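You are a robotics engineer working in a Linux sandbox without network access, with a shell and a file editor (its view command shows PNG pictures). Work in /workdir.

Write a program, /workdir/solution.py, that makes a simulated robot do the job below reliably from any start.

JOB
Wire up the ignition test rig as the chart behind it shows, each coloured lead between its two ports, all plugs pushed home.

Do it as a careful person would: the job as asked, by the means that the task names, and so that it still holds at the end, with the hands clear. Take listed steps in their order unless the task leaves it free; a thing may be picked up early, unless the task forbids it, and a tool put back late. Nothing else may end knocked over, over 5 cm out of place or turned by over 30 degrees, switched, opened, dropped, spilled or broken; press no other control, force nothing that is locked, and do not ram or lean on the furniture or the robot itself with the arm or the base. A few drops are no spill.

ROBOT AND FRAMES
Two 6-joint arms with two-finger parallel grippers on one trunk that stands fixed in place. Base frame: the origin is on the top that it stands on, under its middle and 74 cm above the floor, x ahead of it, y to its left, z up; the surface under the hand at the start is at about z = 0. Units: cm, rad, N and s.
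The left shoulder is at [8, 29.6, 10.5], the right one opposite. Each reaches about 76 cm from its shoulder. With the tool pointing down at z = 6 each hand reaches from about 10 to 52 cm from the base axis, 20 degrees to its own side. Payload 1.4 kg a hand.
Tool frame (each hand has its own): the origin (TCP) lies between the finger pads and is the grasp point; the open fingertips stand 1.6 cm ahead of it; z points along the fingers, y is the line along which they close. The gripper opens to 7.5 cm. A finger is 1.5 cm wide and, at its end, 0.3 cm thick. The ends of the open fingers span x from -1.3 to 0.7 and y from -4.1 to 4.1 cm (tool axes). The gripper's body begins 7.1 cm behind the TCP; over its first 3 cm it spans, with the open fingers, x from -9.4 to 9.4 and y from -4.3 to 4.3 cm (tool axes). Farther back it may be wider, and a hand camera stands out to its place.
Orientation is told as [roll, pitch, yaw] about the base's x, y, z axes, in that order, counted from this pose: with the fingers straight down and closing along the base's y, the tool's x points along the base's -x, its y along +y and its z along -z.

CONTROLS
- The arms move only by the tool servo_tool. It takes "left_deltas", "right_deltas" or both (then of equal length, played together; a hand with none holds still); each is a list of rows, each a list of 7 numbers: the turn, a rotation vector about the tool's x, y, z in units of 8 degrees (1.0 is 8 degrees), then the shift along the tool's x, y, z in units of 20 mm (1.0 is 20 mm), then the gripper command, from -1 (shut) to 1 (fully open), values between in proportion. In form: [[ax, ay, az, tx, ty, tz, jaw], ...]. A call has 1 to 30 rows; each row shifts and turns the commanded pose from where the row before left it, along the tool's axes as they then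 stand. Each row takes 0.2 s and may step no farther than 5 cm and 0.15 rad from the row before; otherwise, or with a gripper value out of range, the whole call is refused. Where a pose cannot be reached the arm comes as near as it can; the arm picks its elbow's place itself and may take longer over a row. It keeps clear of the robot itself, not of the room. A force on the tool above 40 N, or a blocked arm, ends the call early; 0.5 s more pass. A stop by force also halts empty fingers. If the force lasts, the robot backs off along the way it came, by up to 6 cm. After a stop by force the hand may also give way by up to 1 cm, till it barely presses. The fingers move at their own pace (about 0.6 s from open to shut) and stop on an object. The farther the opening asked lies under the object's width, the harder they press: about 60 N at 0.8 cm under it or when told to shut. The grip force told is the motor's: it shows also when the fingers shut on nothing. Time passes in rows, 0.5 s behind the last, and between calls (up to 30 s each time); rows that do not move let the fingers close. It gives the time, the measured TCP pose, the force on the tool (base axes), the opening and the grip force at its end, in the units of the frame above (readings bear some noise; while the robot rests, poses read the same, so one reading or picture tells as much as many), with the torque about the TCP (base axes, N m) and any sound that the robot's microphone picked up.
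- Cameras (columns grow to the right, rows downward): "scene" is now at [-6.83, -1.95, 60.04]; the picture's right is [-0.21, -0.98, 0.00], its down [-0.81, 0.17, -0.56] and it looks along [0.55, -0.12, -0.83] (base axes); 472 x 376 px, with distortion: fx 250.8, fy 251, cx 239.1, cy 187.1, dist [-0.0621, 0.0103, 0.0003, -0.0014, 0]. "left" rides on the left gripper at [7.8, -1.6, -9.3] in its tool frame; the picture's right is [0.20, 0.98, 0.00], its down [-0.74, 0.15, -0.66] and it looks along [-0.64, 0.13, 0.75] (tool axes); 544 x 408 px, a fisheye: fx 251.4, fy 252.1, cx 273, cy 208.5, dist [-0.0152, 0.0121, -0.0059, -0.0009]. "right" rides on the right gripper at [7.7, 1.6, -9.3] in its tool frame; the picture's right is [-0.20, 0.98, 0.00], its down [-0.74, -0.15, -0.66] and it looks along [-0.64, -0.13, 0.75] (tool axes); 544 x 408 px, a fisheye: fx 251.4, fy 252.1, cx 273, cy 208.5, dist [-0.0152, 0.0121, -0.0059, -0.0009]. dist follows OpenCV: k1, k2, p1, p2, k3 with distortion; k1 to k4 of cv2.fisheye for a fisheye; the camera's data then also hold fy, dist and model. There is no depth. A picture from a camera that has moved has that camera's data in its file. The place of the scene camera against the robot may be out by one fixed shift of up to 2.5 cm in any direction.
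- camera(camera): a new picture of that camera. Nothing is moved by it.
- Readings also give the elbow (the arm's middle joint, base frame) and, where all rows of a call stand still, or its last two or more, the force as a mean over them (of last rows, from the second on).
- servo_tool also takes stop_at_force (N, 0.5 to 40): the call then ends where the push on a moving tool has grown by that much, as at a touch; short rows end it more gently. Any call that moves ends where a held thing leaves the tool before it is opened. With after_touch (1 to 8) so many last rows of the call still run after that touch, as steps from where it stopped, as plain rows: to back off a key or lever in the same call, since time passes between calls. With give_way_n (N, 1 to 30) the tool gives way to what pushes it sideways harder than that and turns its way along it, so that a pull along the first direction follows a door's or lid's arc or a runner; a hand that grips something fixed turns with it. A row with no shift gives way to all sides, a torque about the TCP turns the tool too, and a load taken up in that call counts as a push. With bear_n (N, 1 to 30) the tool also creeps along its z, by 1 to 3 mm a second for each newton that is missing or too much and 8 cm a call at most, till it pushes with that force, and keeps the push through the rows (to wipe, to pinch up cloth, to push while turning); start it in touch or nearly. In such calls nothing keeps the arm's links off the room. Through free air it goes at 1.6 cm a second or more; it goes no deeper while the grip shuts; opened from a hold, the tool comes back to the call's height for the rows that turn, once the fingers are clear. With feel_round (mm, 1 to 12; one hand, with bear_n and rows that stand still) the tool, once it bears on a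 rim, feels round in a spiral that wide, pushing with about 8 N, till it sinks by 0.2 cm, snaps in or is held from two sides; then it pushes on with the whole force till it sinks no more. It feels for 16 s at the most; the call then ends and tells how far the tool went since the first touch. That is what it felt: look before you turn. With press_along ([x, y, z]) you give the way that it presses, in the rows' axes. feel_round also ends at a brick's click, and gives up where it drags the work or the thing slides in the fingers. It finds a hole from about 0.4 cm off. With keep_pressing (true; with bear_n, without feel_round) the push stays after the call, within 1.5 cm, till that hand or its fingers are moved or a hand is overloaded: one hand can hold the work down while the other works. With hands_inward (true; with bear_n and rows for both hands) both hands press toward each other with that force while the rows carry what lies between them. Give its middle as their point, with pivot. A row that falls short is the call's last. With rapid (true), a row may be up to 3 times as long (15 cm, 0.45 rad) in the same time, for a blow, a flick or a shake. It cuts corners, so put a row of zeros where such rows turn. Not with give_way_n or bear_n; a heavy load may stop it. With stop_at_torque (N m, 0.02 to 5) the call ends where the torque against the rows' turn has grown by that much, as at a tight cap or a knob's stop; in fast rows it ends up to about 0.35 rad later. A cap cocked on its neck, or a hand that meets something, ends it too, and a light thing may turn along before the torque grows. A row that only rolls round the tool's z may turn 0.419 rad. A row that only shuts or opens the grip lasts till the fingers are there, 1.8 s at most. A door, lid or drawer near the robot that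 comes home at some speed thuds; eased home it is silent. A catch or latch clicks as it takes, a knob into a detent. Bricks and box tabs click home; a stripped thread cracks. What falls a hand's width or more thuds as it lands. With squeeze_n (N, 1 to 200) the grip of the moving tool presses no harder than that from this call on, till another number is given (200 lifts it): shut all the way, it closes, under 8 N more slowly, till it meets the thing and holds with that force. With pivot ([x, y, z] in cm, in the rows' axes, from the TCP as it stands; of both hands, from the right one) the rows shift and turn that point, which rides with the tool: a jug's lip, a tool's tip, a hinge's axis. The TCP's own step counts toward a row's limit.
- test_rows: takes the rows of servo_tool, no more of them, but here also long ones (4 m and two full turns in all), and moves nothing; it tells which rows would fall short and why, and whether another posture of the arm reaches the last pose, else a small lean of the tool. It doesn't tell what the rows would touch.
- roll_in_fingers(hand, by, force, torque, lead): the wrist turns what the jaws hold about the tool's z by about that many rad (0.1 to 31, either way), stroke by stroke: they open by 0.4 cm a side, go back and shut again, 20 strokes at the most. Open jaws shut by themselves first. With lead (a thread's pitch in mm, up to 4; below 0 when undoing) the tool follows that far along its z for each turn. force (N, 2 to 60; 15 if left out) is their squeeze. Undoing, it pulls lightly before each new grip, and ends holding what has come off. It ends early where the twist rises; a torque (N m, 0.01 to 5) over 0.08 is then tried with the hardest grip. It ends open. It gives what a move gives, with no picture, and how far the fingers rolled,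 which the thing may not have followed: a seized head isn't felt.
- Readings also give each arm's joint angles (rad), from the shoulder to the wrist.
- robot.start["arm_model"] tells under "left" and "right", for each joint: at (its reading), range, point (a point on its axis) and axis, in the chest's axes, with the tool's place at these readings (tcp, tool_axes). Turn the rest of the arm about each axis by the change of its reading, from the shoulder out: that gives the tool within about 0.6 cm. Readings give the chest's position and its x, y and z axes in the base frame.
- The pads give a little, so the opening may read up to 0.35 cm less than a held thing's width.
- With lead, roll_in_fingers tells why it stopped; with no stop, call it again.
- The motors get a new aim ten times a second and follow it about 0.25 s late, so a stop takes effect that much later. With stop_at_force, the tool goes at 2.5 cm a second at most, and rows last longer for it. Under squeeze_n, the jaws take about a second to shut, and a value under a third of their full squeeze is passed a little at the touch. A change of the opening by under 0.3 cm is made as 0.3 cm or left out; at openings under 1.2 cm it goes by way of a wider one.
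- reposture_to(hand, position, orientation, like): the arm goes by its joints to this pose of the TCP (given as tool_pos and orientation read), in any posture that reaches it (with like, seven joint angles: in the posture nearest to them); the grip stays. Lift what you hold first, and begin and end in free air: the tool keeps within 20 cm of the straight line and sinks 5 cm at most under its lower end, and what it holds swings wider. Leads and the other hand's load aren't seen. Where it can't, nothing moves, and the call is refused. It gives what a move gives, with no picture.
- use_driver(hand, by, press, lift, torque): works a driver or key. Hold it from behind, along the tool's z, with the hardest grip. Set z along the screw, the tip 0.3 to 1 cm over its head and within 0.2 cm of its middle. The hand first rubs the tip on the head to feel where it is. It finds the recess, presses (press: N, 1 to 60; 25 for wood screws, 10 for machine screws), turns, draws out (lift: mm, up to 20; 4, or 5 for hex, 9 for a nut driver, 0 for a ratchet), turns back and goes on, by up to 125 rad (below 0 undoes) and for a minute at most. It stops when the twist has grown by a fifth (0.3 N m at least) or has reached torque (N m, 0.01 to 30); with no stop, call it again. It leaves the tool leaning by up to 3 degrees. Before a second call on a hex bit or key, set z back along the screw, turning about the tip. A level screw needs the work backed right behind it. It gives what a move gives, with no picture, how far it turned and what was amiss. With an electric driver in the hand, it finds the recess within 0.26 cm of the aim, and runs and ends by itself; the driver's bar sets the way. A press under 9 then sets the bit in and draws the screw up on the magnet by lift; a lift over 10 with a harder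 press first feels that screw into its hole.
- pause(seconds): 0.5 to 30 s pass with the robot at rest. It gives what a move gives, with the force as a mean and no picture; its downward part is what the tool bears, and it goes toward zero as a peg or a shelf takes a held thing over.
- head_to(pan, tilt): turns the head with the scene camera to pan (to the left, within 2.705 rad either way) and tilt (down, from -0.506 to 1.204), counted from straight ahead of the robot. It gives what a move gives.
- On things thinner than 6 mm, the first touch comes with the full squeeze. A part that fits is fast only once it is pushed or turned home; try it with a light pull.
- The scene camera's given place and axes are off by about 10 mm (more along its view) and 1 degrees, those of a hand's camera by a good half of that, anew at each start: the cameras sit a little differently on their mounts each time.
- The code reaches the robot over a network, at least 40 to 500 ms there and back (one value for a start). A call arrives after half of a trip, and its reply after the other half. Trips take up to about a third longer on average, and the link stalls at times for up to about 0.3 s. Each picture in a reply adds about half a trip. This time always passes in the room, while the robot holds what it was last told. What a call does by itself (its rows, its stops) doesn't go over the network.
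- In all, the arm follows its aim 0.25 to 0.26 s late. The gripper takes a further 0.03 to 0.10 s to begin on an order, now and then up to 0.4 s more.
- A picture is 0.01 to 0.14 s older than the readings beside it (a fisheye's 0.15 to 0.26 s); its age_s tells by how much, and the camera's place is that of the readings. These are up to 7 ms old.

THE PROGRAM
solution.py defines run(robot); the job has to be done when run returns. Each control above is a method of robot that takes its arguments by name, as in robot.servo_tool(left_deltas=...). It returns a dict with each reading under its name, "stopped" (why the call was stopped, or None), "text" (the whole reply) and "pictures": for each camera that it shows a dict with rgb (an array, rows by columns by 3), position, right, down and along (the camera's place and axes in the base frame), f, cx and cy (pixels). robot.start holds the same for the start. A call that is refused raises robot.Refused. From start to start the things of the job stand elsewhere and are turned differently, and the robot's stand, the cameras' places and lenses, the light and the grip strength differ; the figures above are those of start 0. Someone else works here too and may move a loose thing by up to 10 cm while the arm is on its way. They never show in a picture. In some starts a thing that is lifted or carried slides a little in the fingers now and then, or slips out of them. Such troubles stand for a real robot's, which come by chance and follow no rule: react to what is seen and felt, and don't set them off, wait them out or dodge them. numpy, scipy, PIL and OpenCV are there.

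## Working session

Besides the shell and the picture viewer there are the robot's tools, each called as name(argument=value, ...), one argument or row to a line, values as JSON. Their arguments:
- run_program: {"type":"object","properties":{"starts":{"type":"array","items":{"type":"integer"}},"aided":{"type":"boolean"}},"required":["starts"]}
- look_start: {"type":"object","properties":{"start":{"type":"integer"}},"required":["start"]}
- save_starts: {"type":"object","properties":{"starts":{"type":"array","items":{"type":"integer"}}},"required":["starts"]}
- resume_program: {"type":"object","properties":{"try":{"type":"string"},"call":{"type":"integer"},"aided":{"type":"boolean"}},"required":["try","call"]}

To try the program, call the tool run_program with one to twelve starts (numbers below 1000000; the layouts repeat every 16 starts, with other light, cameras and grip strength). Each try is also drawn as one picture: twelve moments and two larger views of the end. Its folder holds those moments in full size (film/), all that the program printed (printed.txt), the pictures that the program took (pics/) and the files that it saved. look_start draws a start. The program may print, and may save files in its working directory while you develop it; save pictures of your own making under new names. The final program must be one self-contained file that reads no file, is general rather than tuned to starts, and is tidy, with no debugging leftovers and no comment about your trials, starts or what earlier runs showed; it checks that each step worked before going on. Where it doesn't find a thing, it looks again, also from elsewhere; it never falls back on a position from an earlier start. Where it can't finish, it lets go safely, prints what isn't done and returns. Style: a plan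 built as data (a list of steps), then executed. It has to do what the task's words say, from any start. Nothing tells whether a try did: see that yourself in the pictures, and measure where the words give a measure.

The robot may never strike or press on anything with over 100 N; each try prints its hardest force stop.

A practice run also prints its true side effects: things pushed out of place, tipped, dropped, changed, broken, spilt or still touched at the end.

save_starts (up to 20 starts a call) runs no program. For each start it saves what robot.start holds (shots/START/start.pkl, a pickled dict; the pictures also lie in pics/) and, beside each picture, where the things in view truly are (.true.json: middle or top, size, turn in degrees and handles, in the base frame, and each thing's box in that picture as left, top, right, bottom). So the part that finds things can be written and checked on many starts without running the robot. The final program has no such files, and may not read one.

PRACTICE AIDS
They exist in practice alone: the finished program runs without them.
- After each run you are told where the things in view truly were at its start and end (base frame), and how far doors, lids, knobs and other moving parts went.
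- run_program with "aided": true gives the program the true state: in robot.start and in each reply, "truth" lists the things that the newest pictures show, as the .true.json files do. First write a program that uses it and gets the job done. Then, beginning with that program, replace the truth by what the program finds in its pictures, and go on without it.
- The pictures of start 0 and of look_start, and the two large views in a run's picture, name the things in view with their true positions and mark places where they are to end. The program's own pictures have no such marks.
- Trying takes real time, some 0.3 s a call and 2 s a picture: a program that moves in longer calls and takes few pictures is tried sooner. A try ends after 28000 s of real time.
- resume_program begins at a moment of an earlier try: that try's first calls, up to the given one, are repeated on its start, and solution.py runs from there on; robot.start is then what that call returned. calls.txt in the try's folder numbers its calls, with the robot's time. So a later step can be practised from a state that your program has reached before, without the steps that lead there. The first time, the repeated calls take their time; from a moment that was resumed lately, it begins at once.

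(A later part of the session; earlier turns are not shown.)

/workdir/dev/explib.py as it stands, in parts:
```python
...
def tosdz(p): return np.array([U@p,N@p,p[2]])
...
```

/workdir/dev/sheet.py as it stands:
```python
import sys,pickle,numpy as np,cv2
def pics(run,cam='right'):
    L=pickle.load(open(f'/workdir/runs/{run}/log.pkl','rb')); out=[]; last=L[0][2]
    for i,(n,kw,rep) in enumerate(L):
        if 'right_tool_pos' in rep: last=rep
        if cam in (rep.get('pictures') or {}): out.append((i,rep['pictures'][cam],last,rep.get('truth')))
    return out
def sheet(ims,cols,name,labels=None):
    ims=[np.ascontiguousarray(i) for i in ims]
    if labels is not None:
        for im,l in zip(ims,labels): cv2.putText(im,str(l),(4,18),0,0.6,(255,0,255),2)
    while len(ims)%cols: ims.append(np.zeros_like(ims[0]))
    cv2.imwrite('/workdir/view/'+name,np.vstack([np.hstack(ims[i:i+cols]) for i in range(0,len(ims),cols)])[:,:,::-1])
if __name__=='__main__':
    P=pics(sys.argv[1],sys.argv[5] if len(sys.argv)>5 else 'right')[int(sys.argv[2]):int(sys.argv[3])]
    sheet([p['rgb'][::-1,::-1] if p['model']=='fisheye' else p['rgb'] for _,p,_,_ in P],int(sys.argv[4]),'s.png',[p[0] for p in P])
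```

```bash
cd /workdir; ls; ls dev runs; cat dev/explib.py; cat dev/cam.py
```

```text
dev
pics
runs
shots
solution.py
start0
view
dev:
allplugs.py
ba.py
ba_003_start0.pkl
cam.py
cases.py
crop.py
e1.py
e2.py
e3.py
e4.py
e5.py
e6.py
e7.py
e8.py
explib.py
sheet.py
start0.py
t1.py
t2.py
t3.py
t4.py
t5.py
t6.py
t7.py

runs:
002_start0
003_start0
004_start0
005_start0
006_start0
007_start0
008_start0
009_start0
import pickle, time, numpy as np, cv2
from scipy.spatial.transform import Rotation as Rot
R0=np.diag([-1.,1,-1])
def rpy2R(o): return Rot.from_euler('xyz',o).as_matrix()@R0
def R2rpy(R): return Rot.from_matrix(R@R0).as_euler('xyz')
class Log:
    def __init__(s,robot):
        s.r=robot; s.log=[('start',{},robot.start)]; s.last=robot.start; s.start=robot.start; s.Refused=robot.Refused
    def __getattr__(s,name):
        def f(**kw):
            rep=getattr(s.r,name)(**kw); s.log.append((name,kw,rep))
            if 'right_tool_pos' in rep: s.last=rep
            return rep
        return f
    def save(s):
        pickle.dump(s.log,open('log.pkl','wb'))
def pose(rep,h='right'): return np.array(rep[h+'_tool_pos'],float),rpy2R(rep[h+'_orientation'])
def rows_between(p0,Ra,p1,Rb,jaw,step=2.0,turn=0.12,n=None):
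    rv=Rot.from_matrix(Ra.T@Rb).as_rotvec()
    n=n or max(1,int(np.ceil(max(np.linalg.norm(p1-p0)/step,np.linalg.norm(rv)/turn))))
    rows=[];R=Ra
    for i in range(n):
        d=R.T@(p1-p0)/n
        rows.append([*map(float,rv/n/np.radians(8)),*map(float,d/2),float(jaw)])
        R=R@Rot.from_rotvec(rv/n).as_matrix()
    return rows
def show(tag,rep,h='right'):
    print(tag,rep.get('clock'),rep[h+'_tool_pos'],rep[h+'_orientation'],'F',rep[h+'_wrist_force'],'op',rep[h+'_opening'],rep[h+'_grip_force'],rep['stopped'],list(rep.get('pictures',{}) or {}))
class Kin:
    def __init__(s,start,hand='right'):
        m=start['arm_model'][hand]; k=[0,1,3,4,5,6]
        s.at=np.array(m['at'])[k]; s.rng=np.array(m['range'])[k]; s.pt=np.array(m['point'])[k]+start['chest position']
        s.ax=np.array(m['axis'])[k]; s.ax/=np.linalg.norm(s.ax,axis=1)[:,None]
        s.tcp=np.array(m['tcp'])+start['chest position']; s.R=Rot.from_matrix(np.array(m['tool_axes']).T).as_matrix()
    def fk(s,q):
        R=np.eye(3);t=np.zeros(3);A=[];P=[]
        for i in range(6):
            A.append(R@s.ax[i]);P.append(R@s.pt[i]+t)
            Ri=cv2.Rodrigues(s.ax[i]*(q[i]-s.at[i]))[0]
            t=R@(s.pt[i]-Ri@s.pt[i])+t;R=R@Ri
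        p=R@s.tcp+t
        A=np.array(A);J=np.vstack([np.cross(A,p-np.array(P)).T,A.T])
        return p,R@s.R,J
    def ik(s,p,R,q=None):
        q=s.at.copy() if q is None else np.array(q,float)
        for _ in range(60):
            pp,RR,J=s.fk(q)
            e=np.r_[p-pp,20*cv2.Rodrigues(R@RR.T)[0].ravel()]
            if np.linalg.norm(e)<1e-3: break
            J=J*np.array([1,1,1,20,20,20])[:,None]
            dq=np.linalg.solve(J.T@J+0.5*np.eye(6),J.T@e)
            q=q+dq*min(1,0.4/np.abs(dq).max())
        return q,np.linalg.norm(e),min((q-s.rng[:,0]).min(),(s.rng[:,1]-q).min())
def q6(rep,h='right'): return np.array(rep[h+'_joint angles'])[[0,1,3,4,5,6]]
U=np.array([1,-1,0])/2**.5; N=np.array([1,1,0])/2**.5; Z=np.array([0,0,1.])
def sdz(s,d,z): return U*s+N*d+Z*z
def tosdz(p): return np.array([U@p,N@p,p[2]])
def ori(tilt,yaw=45,roll=0): return rpy2R(np.radians([roll,-tilt,yaw]))
class Arm:
    def __init__(s,r):
        s.r=r; s.K=Kin(r.start) if 'arm_model' in r.start else None; s.p,s.R=pose(r.last); s.jaw=1
    def go(s,p1,R1=None,jaw=None,step=3,hold=0,n=None,tag='',**kw):
        p1=np.array(p1,float); R1=s.R if R1 is None else R1
        if jaw is not None: s.jaw=jaw
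        rows=rows_between(s.p,s.R,p1,R1,s.jaw,step=step,n=n)+[[0,0,0,0,0,0,s.jaw]]*hold
        rep=s.r.servo_tool(right_deltas=rows,**kw)
        p0=s.p
        s.p,s.R=p1,R1
        pm,Rm=pose(rep)
        if "row's line" in rep['text']:
            e=(p1-p0)/np.linalg.norm(p1-p0); s.p=p0+e*((pm-p0)@e)
        extra={k:v for k,v in rep.items() if not (k.startswith(('left_','right_','chest','head','right joints')) or k.startswith('stopped in') or k in('text','pictures','clock','truth')) and v is not None}
        print(f"{tag} t={rep['clock']} cmd",tosdz(p1).round(2),'err',tosdz(pm-p1).round(2),np.degrees(tosdz(Rot.from_matrix(Rm@R1.T).as_rotvec())).round(1),'F',tosdz(np.array(rep['right_wrist_force'])).round(1),'op',rep['right_opening'],rep['right_grip_force'],extra)
        if 'commanded pose is now' in rep['text'] or 'out of reach' in rep['text']: s.p,s.R=pm,Rm
        return rep
def plugs(rep,col):
    return [t for t in rep['truth'] if t['name']==col+' plug']
def near(rep,col,p):
    P=plugs(rep,col)
    return min(P,key=lambda t:np.linalg.norm(np.array(t['centre'])-p)) if P else None
def look(r,a,col):
    rep=r.camera(camera='right'); t=near(rep,col,a.p)
    if t: print('    plug',len(r.log)-1,tosdz(np.array(t['centre'])).round(2),t['yaw']+90,t['tilt'],t['foot_top_z'])
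    return t

COMP=1/np.array([150,150,150,14,16,16.])
def loaded(K,p,R,F,q0):
    q,_,_=K.ik(p,R,q0); p_,R_,J=K.fk(q)
    return K.fk(q+COMP*(J[:3].T@F)/100)[:2]
def rel(r,p0,R):
    pm,Rm=pose(r.last); print('       at',tosdz(pm-p0).round(2),np.degrees(tosdz(Rot.from_matrix(Rm@R.T).as_rotvec())).round(1),'meanF',tosdz(np.array(r.last.get('right_mean force',[0,0,0]))).round(1),'M',tosdz(np.array(r.last['right_torque'])).round(2))
def path(a,poses,tag='',**kw):
    rows=[]
    for p,R in poses:
        rows+=rows_between(a.p,a.R,p,R,a.jaw,step=3); a.p,a.R=p,R
    rep=a.r.servo_tool(right_deltas=rows,**kw)
    print(tag,rep['clock'],rep['stopped'],[ (k,v) for k,v in rep.items() if 'sound' in k or 'hear' in k or 'reach' in k])
    if rep['stopped']: a.p,a.R=pose(rep)
    return rep
def ori2(t,y,ro=0): return Rot.from_euler('z',y,degrees=True).as_matrix()@Rot.from_euler('x',ro,degrees=True).as_matrix()@ori(t,0)
from explib import *
from sheet import *
class Cam:
    def __init__(s,pic):
        s.pic=pic; s.rgb=pic['rgb']; s.p=np.array(pic['position'],float)
        M=np.array([pic['right'],pic['down'],pic['along']],float).T
        s.R=Rot.from_matrix(M).as_matrix()
        s.f=np.array([pic['f'],pic.get('fy',pic['f'])]); s.c=np.array([pic['cx'],pic['cy']]); s.k=np.array(pic['dist']); s.fish=pic['model']=='fisheye'
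    def moved(s,x):
        import copy; c=copy.copy(s); c.p=s.p+x[:3]; c.R=cv2.Rodrigues(np.array(x[3:6],float))[0]@s.R; return c
    def proj(s,X):
        Y=(np.asarray(X,float)-s.p)@s.R
        r=np.hypot(Y[...,0],Y[...,1])+1e-12
        k=s.k
        if s.fish:
            t=np.arctan2(r,Y[...,2]); t2=t*t
            g=t*(1+t2*(k[0]+t2*(k[1]+t2*(k[2]+t2*k[3]))))/r
            return Y[...,:2]*g[...,None]*s.f+s.c
        x=Y[...,0]/Y[...,2];y=Y[...,1]/Y[...,2];r2=x*x+y*y
        g=1+r2*(k[0]+r2*(k[1]+r2*k[4]))
        return np.stack([x*g+2*k[2]*x*y+k[3]*(r2+2*x*x),y*g+k[2]*(r2+2*y*y)+2*k[3]*x*y],-1)*s.f+s.c
    def ray(s,px):
        m=(np.asarray(px,float)-s.c)/s.f;k=s.k
        td=np.linalg.norm(m,axis=-1)+1e-12;t=td.copy()
        for _ in range(8):
            t2=t*t;t=td/(1+t2*(k[0]+t2*(k[1]+t2*(k[2]+t2*k[3]))))
        return np.concatenate([m*(np.sin(t)/td)[...,None],np.cos(t)[...,None]],-1)@s.R.T
    def warp(s,X,img=None):
        uv=s.proj(X).astype(np.float32)
        return cv2.remap(s.rgb if img is None else img,uv[...,0],uv[...,1],cv2.INTER_CUBIC)
def tri(cams,pxs):
    A=np.zeros((3,3));b=np.zeros(3)
    for c,px in zip(cams,pxs):
        d=c.ray(px);M=np.eye(3)-np.outer(d,d);A+=M;b+=M@c.p
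    return np.linalg.solve(A,b)
```

View /workdir/start0/pics/000_scene.png

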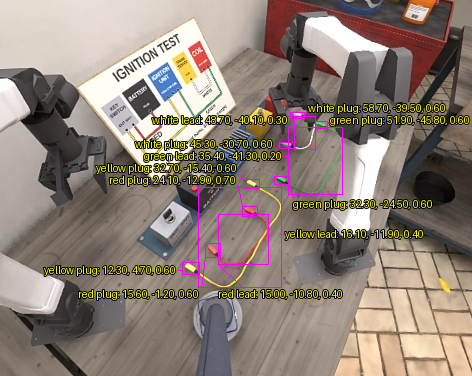

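```bash
cd /workdir/dev; cat sheet.py crop.py ba.py cases.py start0.py | cut -c1-260; echo ------; cat e7.py; ls ../shots/0 ../shots/0/pics ../view; ls ../runs/008_start0 ../runs/003_start0
```

```text
import sys,pickle,numpy as np,cv2
def pics(run,cam='right'):
    L=pickle.load(open(f'/workdir/runs/{run}/log.pkl','rb')); out=[]; last=L[0][2]
    for i,(n,kw,rep) in enumerate(L):
        if 'right_tool_pos' in rep: last=rep
        if cam in (rep.get('pictures') or {}): out.append((i,rep['pictures'][cam],last,rep.get('truth')))
    return out
def sheet(ims,cols,name,labels=None):
    ims=[np.ascontiguousarray(i) for i in ims]
    if labels is not None:
        for im,l in zip(ims,labels): cv2.putText(im,str(l),(4,18),0,0.6,(255,0,255),2)
    while len(ims)%cols: ims.append(np.zeros_like(ims[0]))
    cv2.imwrite('/workdir/view/'+name,np.vstack([np.hstack(ims[i:i+cols]) for i in range(0,len(ims),cols)])[:,:,::-1])
if __name__=='__main__':
    P=pics(sys.argv[1],sys.argv[5] if len(sys.argv)>5 else 'right')[int(sys.argv[2]):int(sys.argv[3])]
    sheet([p['rgb'][::-1,::-1] if p['model']=='fisheye' else p['rgb'] for _,p,_,_ in P],int(sys.argv[4]),'s.png',[p[0] for p in P])
from sheet import *
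P=pics(sys.argv[1]); sel=[int(x) for x in sys.argv[2].split(',')] if ',' in sys.argv[2] else [p[0] for p in P][slice(*map(int,sys.argv[2].split(':')))]
P=[p for p in P if p[0] in sel]
x0,y0,w,h,z,cols=map(int,sys.argv[3:9]) if len(sys.argv)>3 else (205,150,130,160,3,4)
sheet([cv2.resize(p['rgb'][::-1,::-1][y0:y0+h,x0:x0+w],None,fx=z,fy=z,interpolation=cv2.INTER_CUBIC) for _,p,_,_ in P],cols,'s.png',[p[0] for p in P])
from cam import *
from scipy.optimize import least_squares
from scipy import ndimage as ndi
NAMES='OUT BATT PLUS FEED STOP COIL PLUG SPARK UNIT'.split()
S0=np.array([8.4,12.3,23.4,35.8,39.6,43.4,54.2,65.4,69.3])
RES=0.05
def ringT():
    r=np.hypot(*np.mgrid[-14:15,-14:15])*RES
    t=np.where(r<0.22,0,np.where(r<0.55,1,0.35)).astype(np.float32)
    return cv2.GaussianBlur(t,(0,0),1.5),(r<0.72).astype(np.float32)
T,TM=ringT()
def find_port(c,X,rad=1.6):
    g=np.arange(-rad-.7,rad+.7+1e-6,RES); S,Zz=np.meshgrid(g,-g)
    XX=X+S[...,None]*U+Zz[...,None]*Z
    im=c.warp(XX).astype(np.float32).min(2)
    sc=np.nan_to_num(cv2.matchTemplate(im,T,cv2.TM_CCOEFF_NORMED,mask=TM),posinf=0,neginf=0)
    y,x=np.unravel_index(sc.argmax(),sc.shape)
    if min(y,x)<1 or max(y,x)>len(sc)-2: return None,0
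    dx=.5*(sc[y,x-1]-sc[y,x+1])/(sc[y,x-1]-2*sc[y,x]+sc[y,x+1]);dy=.5*(sc[y-1,x]-sc[y+1,x])/(sc[y-1,x]-2*sc[y,x]+sc[y+1,x])
    return c.proj(XX[y+14,x+14]+dx*RES*U-dy*RES*Z),sc[y,x]
def cmask(rgb,col):
    h,s,v=cv2.split(cv2.cvtColor(rgb,cv2.COLOR_RGB2HSV).astype(int))
    if col=='red': return ((h<6)|(h>170))&(s>130)&(v>90)
    if col=='yellow': return (h>18)&(h<35)&(s>110)&(v>110)
    if col=='green': return (h>50)&(h<85)&(s>90)&(v>70)
    return (s<35)&(v>178)
def find_plug(c,X,col):
    px=c.proj(X); sz=251*1.2/np.linalg.norm(X-c.p)
    if np.linalg.norm(px-c.c)>235 or not(sz*2<px[1]<408-sz*2): return None
    k=max(3,int(sz*0.55))
    m=cv2.morphologyEx(cmask(c.rgb,col).astype(np.uint8),cv2.MORPH_OPEN,cv2.getStructuringElement(cv2.MORPH_ELLIPSE,(k|1,k|1)))
    n,lab,st,ce=cv2.connectedComponentsWithStats(m)
    best=None
    for i in range(1,n):
        if 1.2<st[i,4]/sz**2<3.6 and np.linalg.norm(ce[i]-px)<35 and (best is None or np.linalg.norm(ce[i]-px)<np.linalg.norm(best-px)): best=ce[i]
    return best
if __name__=='__main__':
    run=sys.argv[1]
    PP=[p for p in pics(run) if p[0]>2 and p[0]<47]
    cams=[Cam(p[1]) for p in PP]
    plugs={}
    for p in PP:
        for t in p[3]:
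            if 'plug' in t['name']: plugs[(t['name'],tuple(np.round(np.array(t['centre'])/3)))]=t
    plugs=list(plugs.values()); print(len(plugs))
    ports=np.array([sdz(s,19.3,4.4) for s in S0]); xs=np.zeros((len(cams),6))
    for it in range(2):
        obs=[]
        for i,c0 in enumerate(cams):
            c=c0.moved(xs[i])
            for j,X in enumerate(ports):
                v=X-c.p
                if abs(v@U)>1.5*(v@N): continue
                px,sc=find_port(c,X,1.3 if it==0 else 0.5)
                if sc>0.72: obs.append((i,j,px))
            for j,t in enumerate(plugs):
                px=find_plug(c,np.array(t['centre']),t['name'].split()[0])
                if px is not None: obs.append((i,9+j,px))
        I=np.array([o[0] for o in obs]);Jx=np.array([o[1] for o in obs]);PX=np.array([o[2] for o in obs])
        dirs=np.array([[-np.sin(np.radians(t['yaw'])),np.cos(np.radians(t['yaw'])),0] for t in plugs]);cen=np.array([t['centre'] for t in plugs])
        def res(x):
            pts=np.vstack([x[:27].reshape(9,3),cen+x[27]*dirs+x[28:28+3*len(cen)].reshape(-1,3)]);xx=x[28+3*len(cen):].reshape(-1,6);out=[]
            for i,c in enumerate(cams):
                m=I==i; out.append(((c.moved(xx[i]).proj(pts[Jx[m]])-PX[m])/np.where(Jx[m]<9,0.3,1)[:,None]).ravel())
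            return np.concatenate(out+[(xx/np.array([1,1,1,.1,.1,.1])).ravel(),x[28:28+3*len(cen)]/0.04])
        sol=least_squares(res,np.r_[ports.ravel(),0,np.zeros(3*len(cen)),xs.ravel()],loss='soft_l1',max_nfev=40)
        ports=sol.x[:27].reshape(9,3);xs=sol.x[28+3*len(cen):].reshape(-1,6)
        print(len(obs),np.median(np.abs(sol.fun[:2*len(obs)])),sol.x[27])
    for n,p in zip(NAMES,ports): print(n,tosdz(p).round(2))
    for i,c in enumerate(cams):
        tp=np.array(PP[i][2]['right_tool_pos']); tt=c.p+xs[i,:3]+cv2.Rodrigues(xs[i,3:])[0]@(tp-c.p)
        print(PP[i][0],tosdz(tp).round(1),'cam',tosdz(xs[i,:3]).round(2),np.degrees(tosdz(xs[i,3:])).round(1),'tcp',tosdz(tt-tp).round(2),((I==i)&(Jx<9)).sum(),((I==i)&(Jx>=9)).sum())
    pickle.dump((ports,xs,[p[0] for p in PP]),open(f'ba_{run}.pkl','wb'))
CASES=[(0, 'red', [14.63, -1.81, 1.65], 32.0, 0), (0, 'red', [23.29, -13.71, 1.75], 45.0, 0), (0, 'yellow', [11.49, 3.89, 1.65], 45.0, 0), (0, 'yellow', [31.88, -16.2, 1.65], 44.0, 0), (0, 'green', [31.46, -25.28, 1.65], 43.0, 0), (0, 'green', [51.06, -46.58, 
START0={'arm_model': {'left': {'at': [0.19897, 0.06702, 0.0, 1.70641, 1.37148, 1.56957, 0.19722], 'range': [[-2.58309, 3.01942], [-1.53589, 2.05949], [0.0, 0.0], [0.03491, 3.05433], [-1.53589, 1.53589], [0.03491, 3.10669], [-2.05949, 2.05949]], 'point': [[6.0,
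------
def run(robot):
    r=Log(robot); r.pause(seconds=0.5); a=Arm(r); a.K=Kin(START0); a.jaw=-1
    try:
        a.p=sdz(36.19,15.78,5.71); a.R=ori(40,47.2); p0,R=a.p.copy(),a.R.copy()
        for F in (6,10,14,18,22):
            for dz,ds in ((0,0),(-.25,0),(.25,0),(0,.4),(0,-.4),(0,0)):
                pm,Rm=pose(r.last)
                pt=p0+N*((pm-p0)@N)+sdz(ds,0,dz-0.1)
                pp=loaded(a.K,pt,R,F*N,q6(r.last))
                path(a,[pp]*4,tag=f'F{F} {dz} {ds}'); look(r,a,'yellow'); rel(r,p0,R)
    finally:
        r.save()
../shots/0:
pics
start.pkl

../shots/0/pics:
000_left.json
000_left.png
000_left.true.json
000_right.json
000_right.png
000_right.true.json
000_scene.json
000_scene.png
000_scene.true.json

../view:
r.png
s.png
s1.png
sc0.png
sc1.png
sc2.png
sc3.png
../runs/003_start0:
calls.txt
film
film.png
log.pkl
pics
printed.txt
solution.py

../runs/008_start0:
calls.txt
film
film.png
log.pkl
pics
printed.txt
solution.py
```

```bash
cd /workdir/dev; python3 -c "
import pickle,json,numpy as np
s=pickle.load(open('../shots/0/start.pkl','rb'))
print(s.keys())
print(s['arm_model']['right'])
for k,v in s['pictures'].items(): print(k,{a:b for a,b in v.items() if a!='rgb'})
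"; cat ../shots/0/pics/*scene.true.json | head -c 5000
```

```text
dict_keys(['stopped', 'text', 'clock', 'left_tool_pos', 'left_orientation', 'left_wrist_force', 'left_torque', 'left_opening', 'left_grip_force', 'left_joint angles', 'left_elbow', 'right_tool_pos', 'right_orientation', 'right_wrist_force', 'right_torque', 'right_opening', 'right_grip_force', 'right_joint angles', 'right_elbow', 'chest position', 'chest axes', 'head pan, tilt', 'pictures', 'arm_model'])
{'at': [0.00436, 0.43494, 0.0, 1.27043, 1.43484, 1.56818, 0.00524], 'range': [[-2.58309, 3.01942], [-1.53589, 2.05949], [0.0, 0.0], [0.03491, 3.05433], [-1.53589, 1.53589], [0.03491, 3.10669], [-2.05949, 2.05949]], 'point': [[6.0, -30.0, -4.09], [8.0, -29.99, 0.0], [8.0, -29.99, 0.0], [19.12, -29.94, 23.95], [44.2, -29.83, 26.61], [48.17, -29.81, 19.21], [44.22, -29.82, 15.68]], 'axis': [[0.0, 0.0, 1.0], [-0.0044, 1.0, 0.0], [0.0, 0.0, 0.0], [-0.0044, 1.0, 0.0], [-0.0044, 1.0, 0.0], [-1.0, -0.0044, -0.0016], [0.0015, 0.0027, -1.0]], 'slides': [False, False, False, False, False, False, False], 'tcp': [39.84, -29.78, 2.57], 'tool_axes': [[-1.0, 0.0009, -0.0015], [0.0009, 1.0, 0.0027], [0.0015, 0.0027, -1.0]]}
scene {'position': array([-6.83, -1.95, 60.04]), 'right': array([-0.2075, -0.9782,  0.    ]), 'down': array([-0.8093,  0.1717, -0.5618]), 'along': array([ 0.5496, -0.1166, -0.8273]), 'f': 250.8, 'cx': 239.1, 'cy': 187.1, 'fy': 251.0, 'dist': array([-0.0621,  0.0103,  0.0003, -0.0014,  0.    ]), 'model': 'radial', 'age_s': 0.025}
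right {'position': array([ 32.06, -28.23,  22.43]), 'right': array([0.2039, 0.979 , 0.0033]), 'down': array([ 0.7377, -0.1558,  0.657 ]), 'along': array([ 0.6436, -0.1315, -0.7539]), 'f': 251.4, 'cx': 273.0, 'cy': 208.5, 'fy': 252.1, 'dist': array([-0.0152,  0.0121, -0.0059, -0.0009]), 'model': 'fisheye', 'age_s': 0.207}
left {'position': array([22.27, 22.71, 23.18]), 'right': array([-2.012e-01,  9.795e-01,  6.000e-04]), 'down': array([0.7415, 0.1519, 0.6536]), 'along': array([ 0.6402,  0.132 , -0.7568]), 'f': 251.4, 'cx': 273.0, 'cy': 208.5, 'fy': 252.1, 'dist': array([-0.0152,  0.0121, -0.0059, -0.0009]), 'model': 'fisheye', 'age_s': 0.21}
{"time_s": 0.0, "things": [{"name": "red lead", "centre": [15.0, -10.8, 0.4], "corners": [[11.0, -5.6, 0.2], [18.3, -16.2, 0.7], [22.4, -14.5, 0.8], [13.6, -2.4, 0.6]], "top_z": 0.8, "box": [218, 214, 268, 264]}, {"name": "red plug", "centre": [15.6, -1.2, 0.6], "size": [1.2, 1.2, 5.0], "yaw": -58.0, "tilt": 90, "foot_top_z": [0.0, 1.2], "box": [205, 243, 220, 257]}, {"name": "red plug", "centre": [24.1, -12.9, 0.7], "size": [1.2, 1.2, 5.0], "yaw": -45.0, "tilt": 86, "foot_top_z": [-0.1, 1.5], "box": [242, 206, 257, 216]}, {"name": "yellow lead", "centre": [16.1, -11.9, 0.4], "corners": [[10.7, 3.1, 0.6], [6.2, -3.0, 0.2], [24.6, -21.7, 0.2], [31.1, -17.1, 0.6]], "top_z": 0.8, "box": [198, 187, 281, 287]}, {"name": "yellow plug", "centre": [12.3, 4.7, 0.6], "size": [1.2, 1.2, 5.0], "yaw": -45.0, "tilt": 90, "foot_top_z": [0.0, 1.2], "box": [182, 262, 199, 274]}, {"name": "yellow plug", "centre": [32.7, -15.4, 0.6], "size": [1.2, 1.2, 5.0], "yaw": -46.0, "tilt": 90, "foot_top_z": [0.0, 1.2], "box": [243, 179, 259, 188]}, {"name": "green lead", "centre": [35.4, -41.3, 0.2], "corners": [[25.7, -32.4, 0.2], [44.0, -51.5, 0.2], [50.2, -47.4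, 0.6], [30.6, -26.0, 0.6]], "top_z": 0.6, "box": [288, 127, 342, 194]}, {"name": "green plug", "centre": [32.3, -24.5, 0.6], "size": [1.2, 1.2, 5.0], "yaw": -47.0, "tilt": 90, "foot_top_z": [0.0, 1.2], "box": [274, 176, 289, 184]}, {"name": "green plug", "centre": [51.9, -45.8, 0.6], "size": [1.2, 1.2, 5.0], "yaw": -47.0, "tilt": 90, "foot_top_z": [0.0, 1.2], "box": [315, 121, 327, 128]}, {"name": "white lead", "centre": [48.7, -40.1, 0.3], "corners": [[44.1, -32.6, 0.6], [43.0, -36.1, 0.2], [54.6, -43.8, 0.2], [57.4, -41.4, 0.6]], "top_z": 0.6, "box": [294, 116, 315, 149]}, {"name": "white plug", "centre": [45.3, -30.7, 0.6], "size": [1.2, 1.2, 5.0], "yaw": -33.0, "tilt": 90, "foot_top_z": [0.0, 1.2], "box": [279, 142, 294, 148]}, {"name": "white plug", "centre": [58.7, -39.5, 0.6], "size": [1.2, 1.2, 5.0], "yaw": -33.0, "tilt": 90, "foot_top_z": [0.0, 1.2], "box": [290, 112, 304, 118]}]}
```

```bash
cd /workdir/dev; python3 -c "
from sheet import *
P=pics('003_start0'); print([p[0] for p in P])
import numpy as np
from explib import *
for p in P: print(p[0],tosdz(np.array(p[2]['right_tool_pos'])).round(1),np.degrees(p[2]['right_orientation']).round(0))
"; python3 sheet.py 003_start0 1 10 3; cp ../view/s.png ../view/s1.png
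```

```text
[0, 1, 3, 7, 9, 11, 13, 15, 17, 19, 21, 23, 25, 27, 29, 31, 33, 35, 37, 39, 41, 43, 45, 48, 50, 52, 54, 56]
0 [49.2  7.1 13.1] [ 0. -0.  0.]
1 [49.2  7.1 13.1] [ 0. -0.  0.]
3 [49.   6.9 12.9] [  0. -20.  45.]
7 [65.9  9.9 11.8] [ -0. -20.  45.]
9 [52.   9.8 12. ] [  0. -20.  45.]
11 [38.   9.9 11.9] [  0. -20.  45.]
13 [24.1 10.  12. ] [  0. -20.  45.]
15 [10.   9.9 12. ] [  0. -20.  45.]
17 [ 8.1 15.   5. ] [ -0. -20.  45.]
19 [14.1 14.9  5. ] [ -0. -20.  45.]
21 [23. 15.  5.] [ -0. -20.  45.]
23 [30.  15.   5.1] [ -0. -20.  45.]
25 [37.  15.   4.9] [ -0. -20.  45.]
27 [42.9 15.1  4.9] [ -0. -20.  45.]
29 [49.9 15.   4.9] [ -0. -20.  45.]
31 [55.9 15.1  4.9] [ -0. -20.  45.]
33 [61.9 15.   5. ] [ -0. -20.  45.]
35 [67.  15.   4.9] [ -0. -20.  45.]
37 [66.  14.7  5.6] [ -0. -16.  45.]
39 [50.  14.   8.8] [ 0. -0. 45.]
41 [36.8 14.2  8.9] [ 1.  0. 45.]
43 [22.9 14.   9.2] [ 1.  0. 45.]
45 [10.8 14.   9.2] [ 1. -0. 45.]
48 [10.9 12.   9.2] [  0. -20.  45.]
50 [10.9 12.   9.2] [  0. -20.  45.]
52 [10.9 12.   9.2] [  0. -20.  45.]
54 [10.9 12.   9.2] [  0. -20.  45.]
56 [10.9 12.   9.2] [  0. -20.  45.]
```

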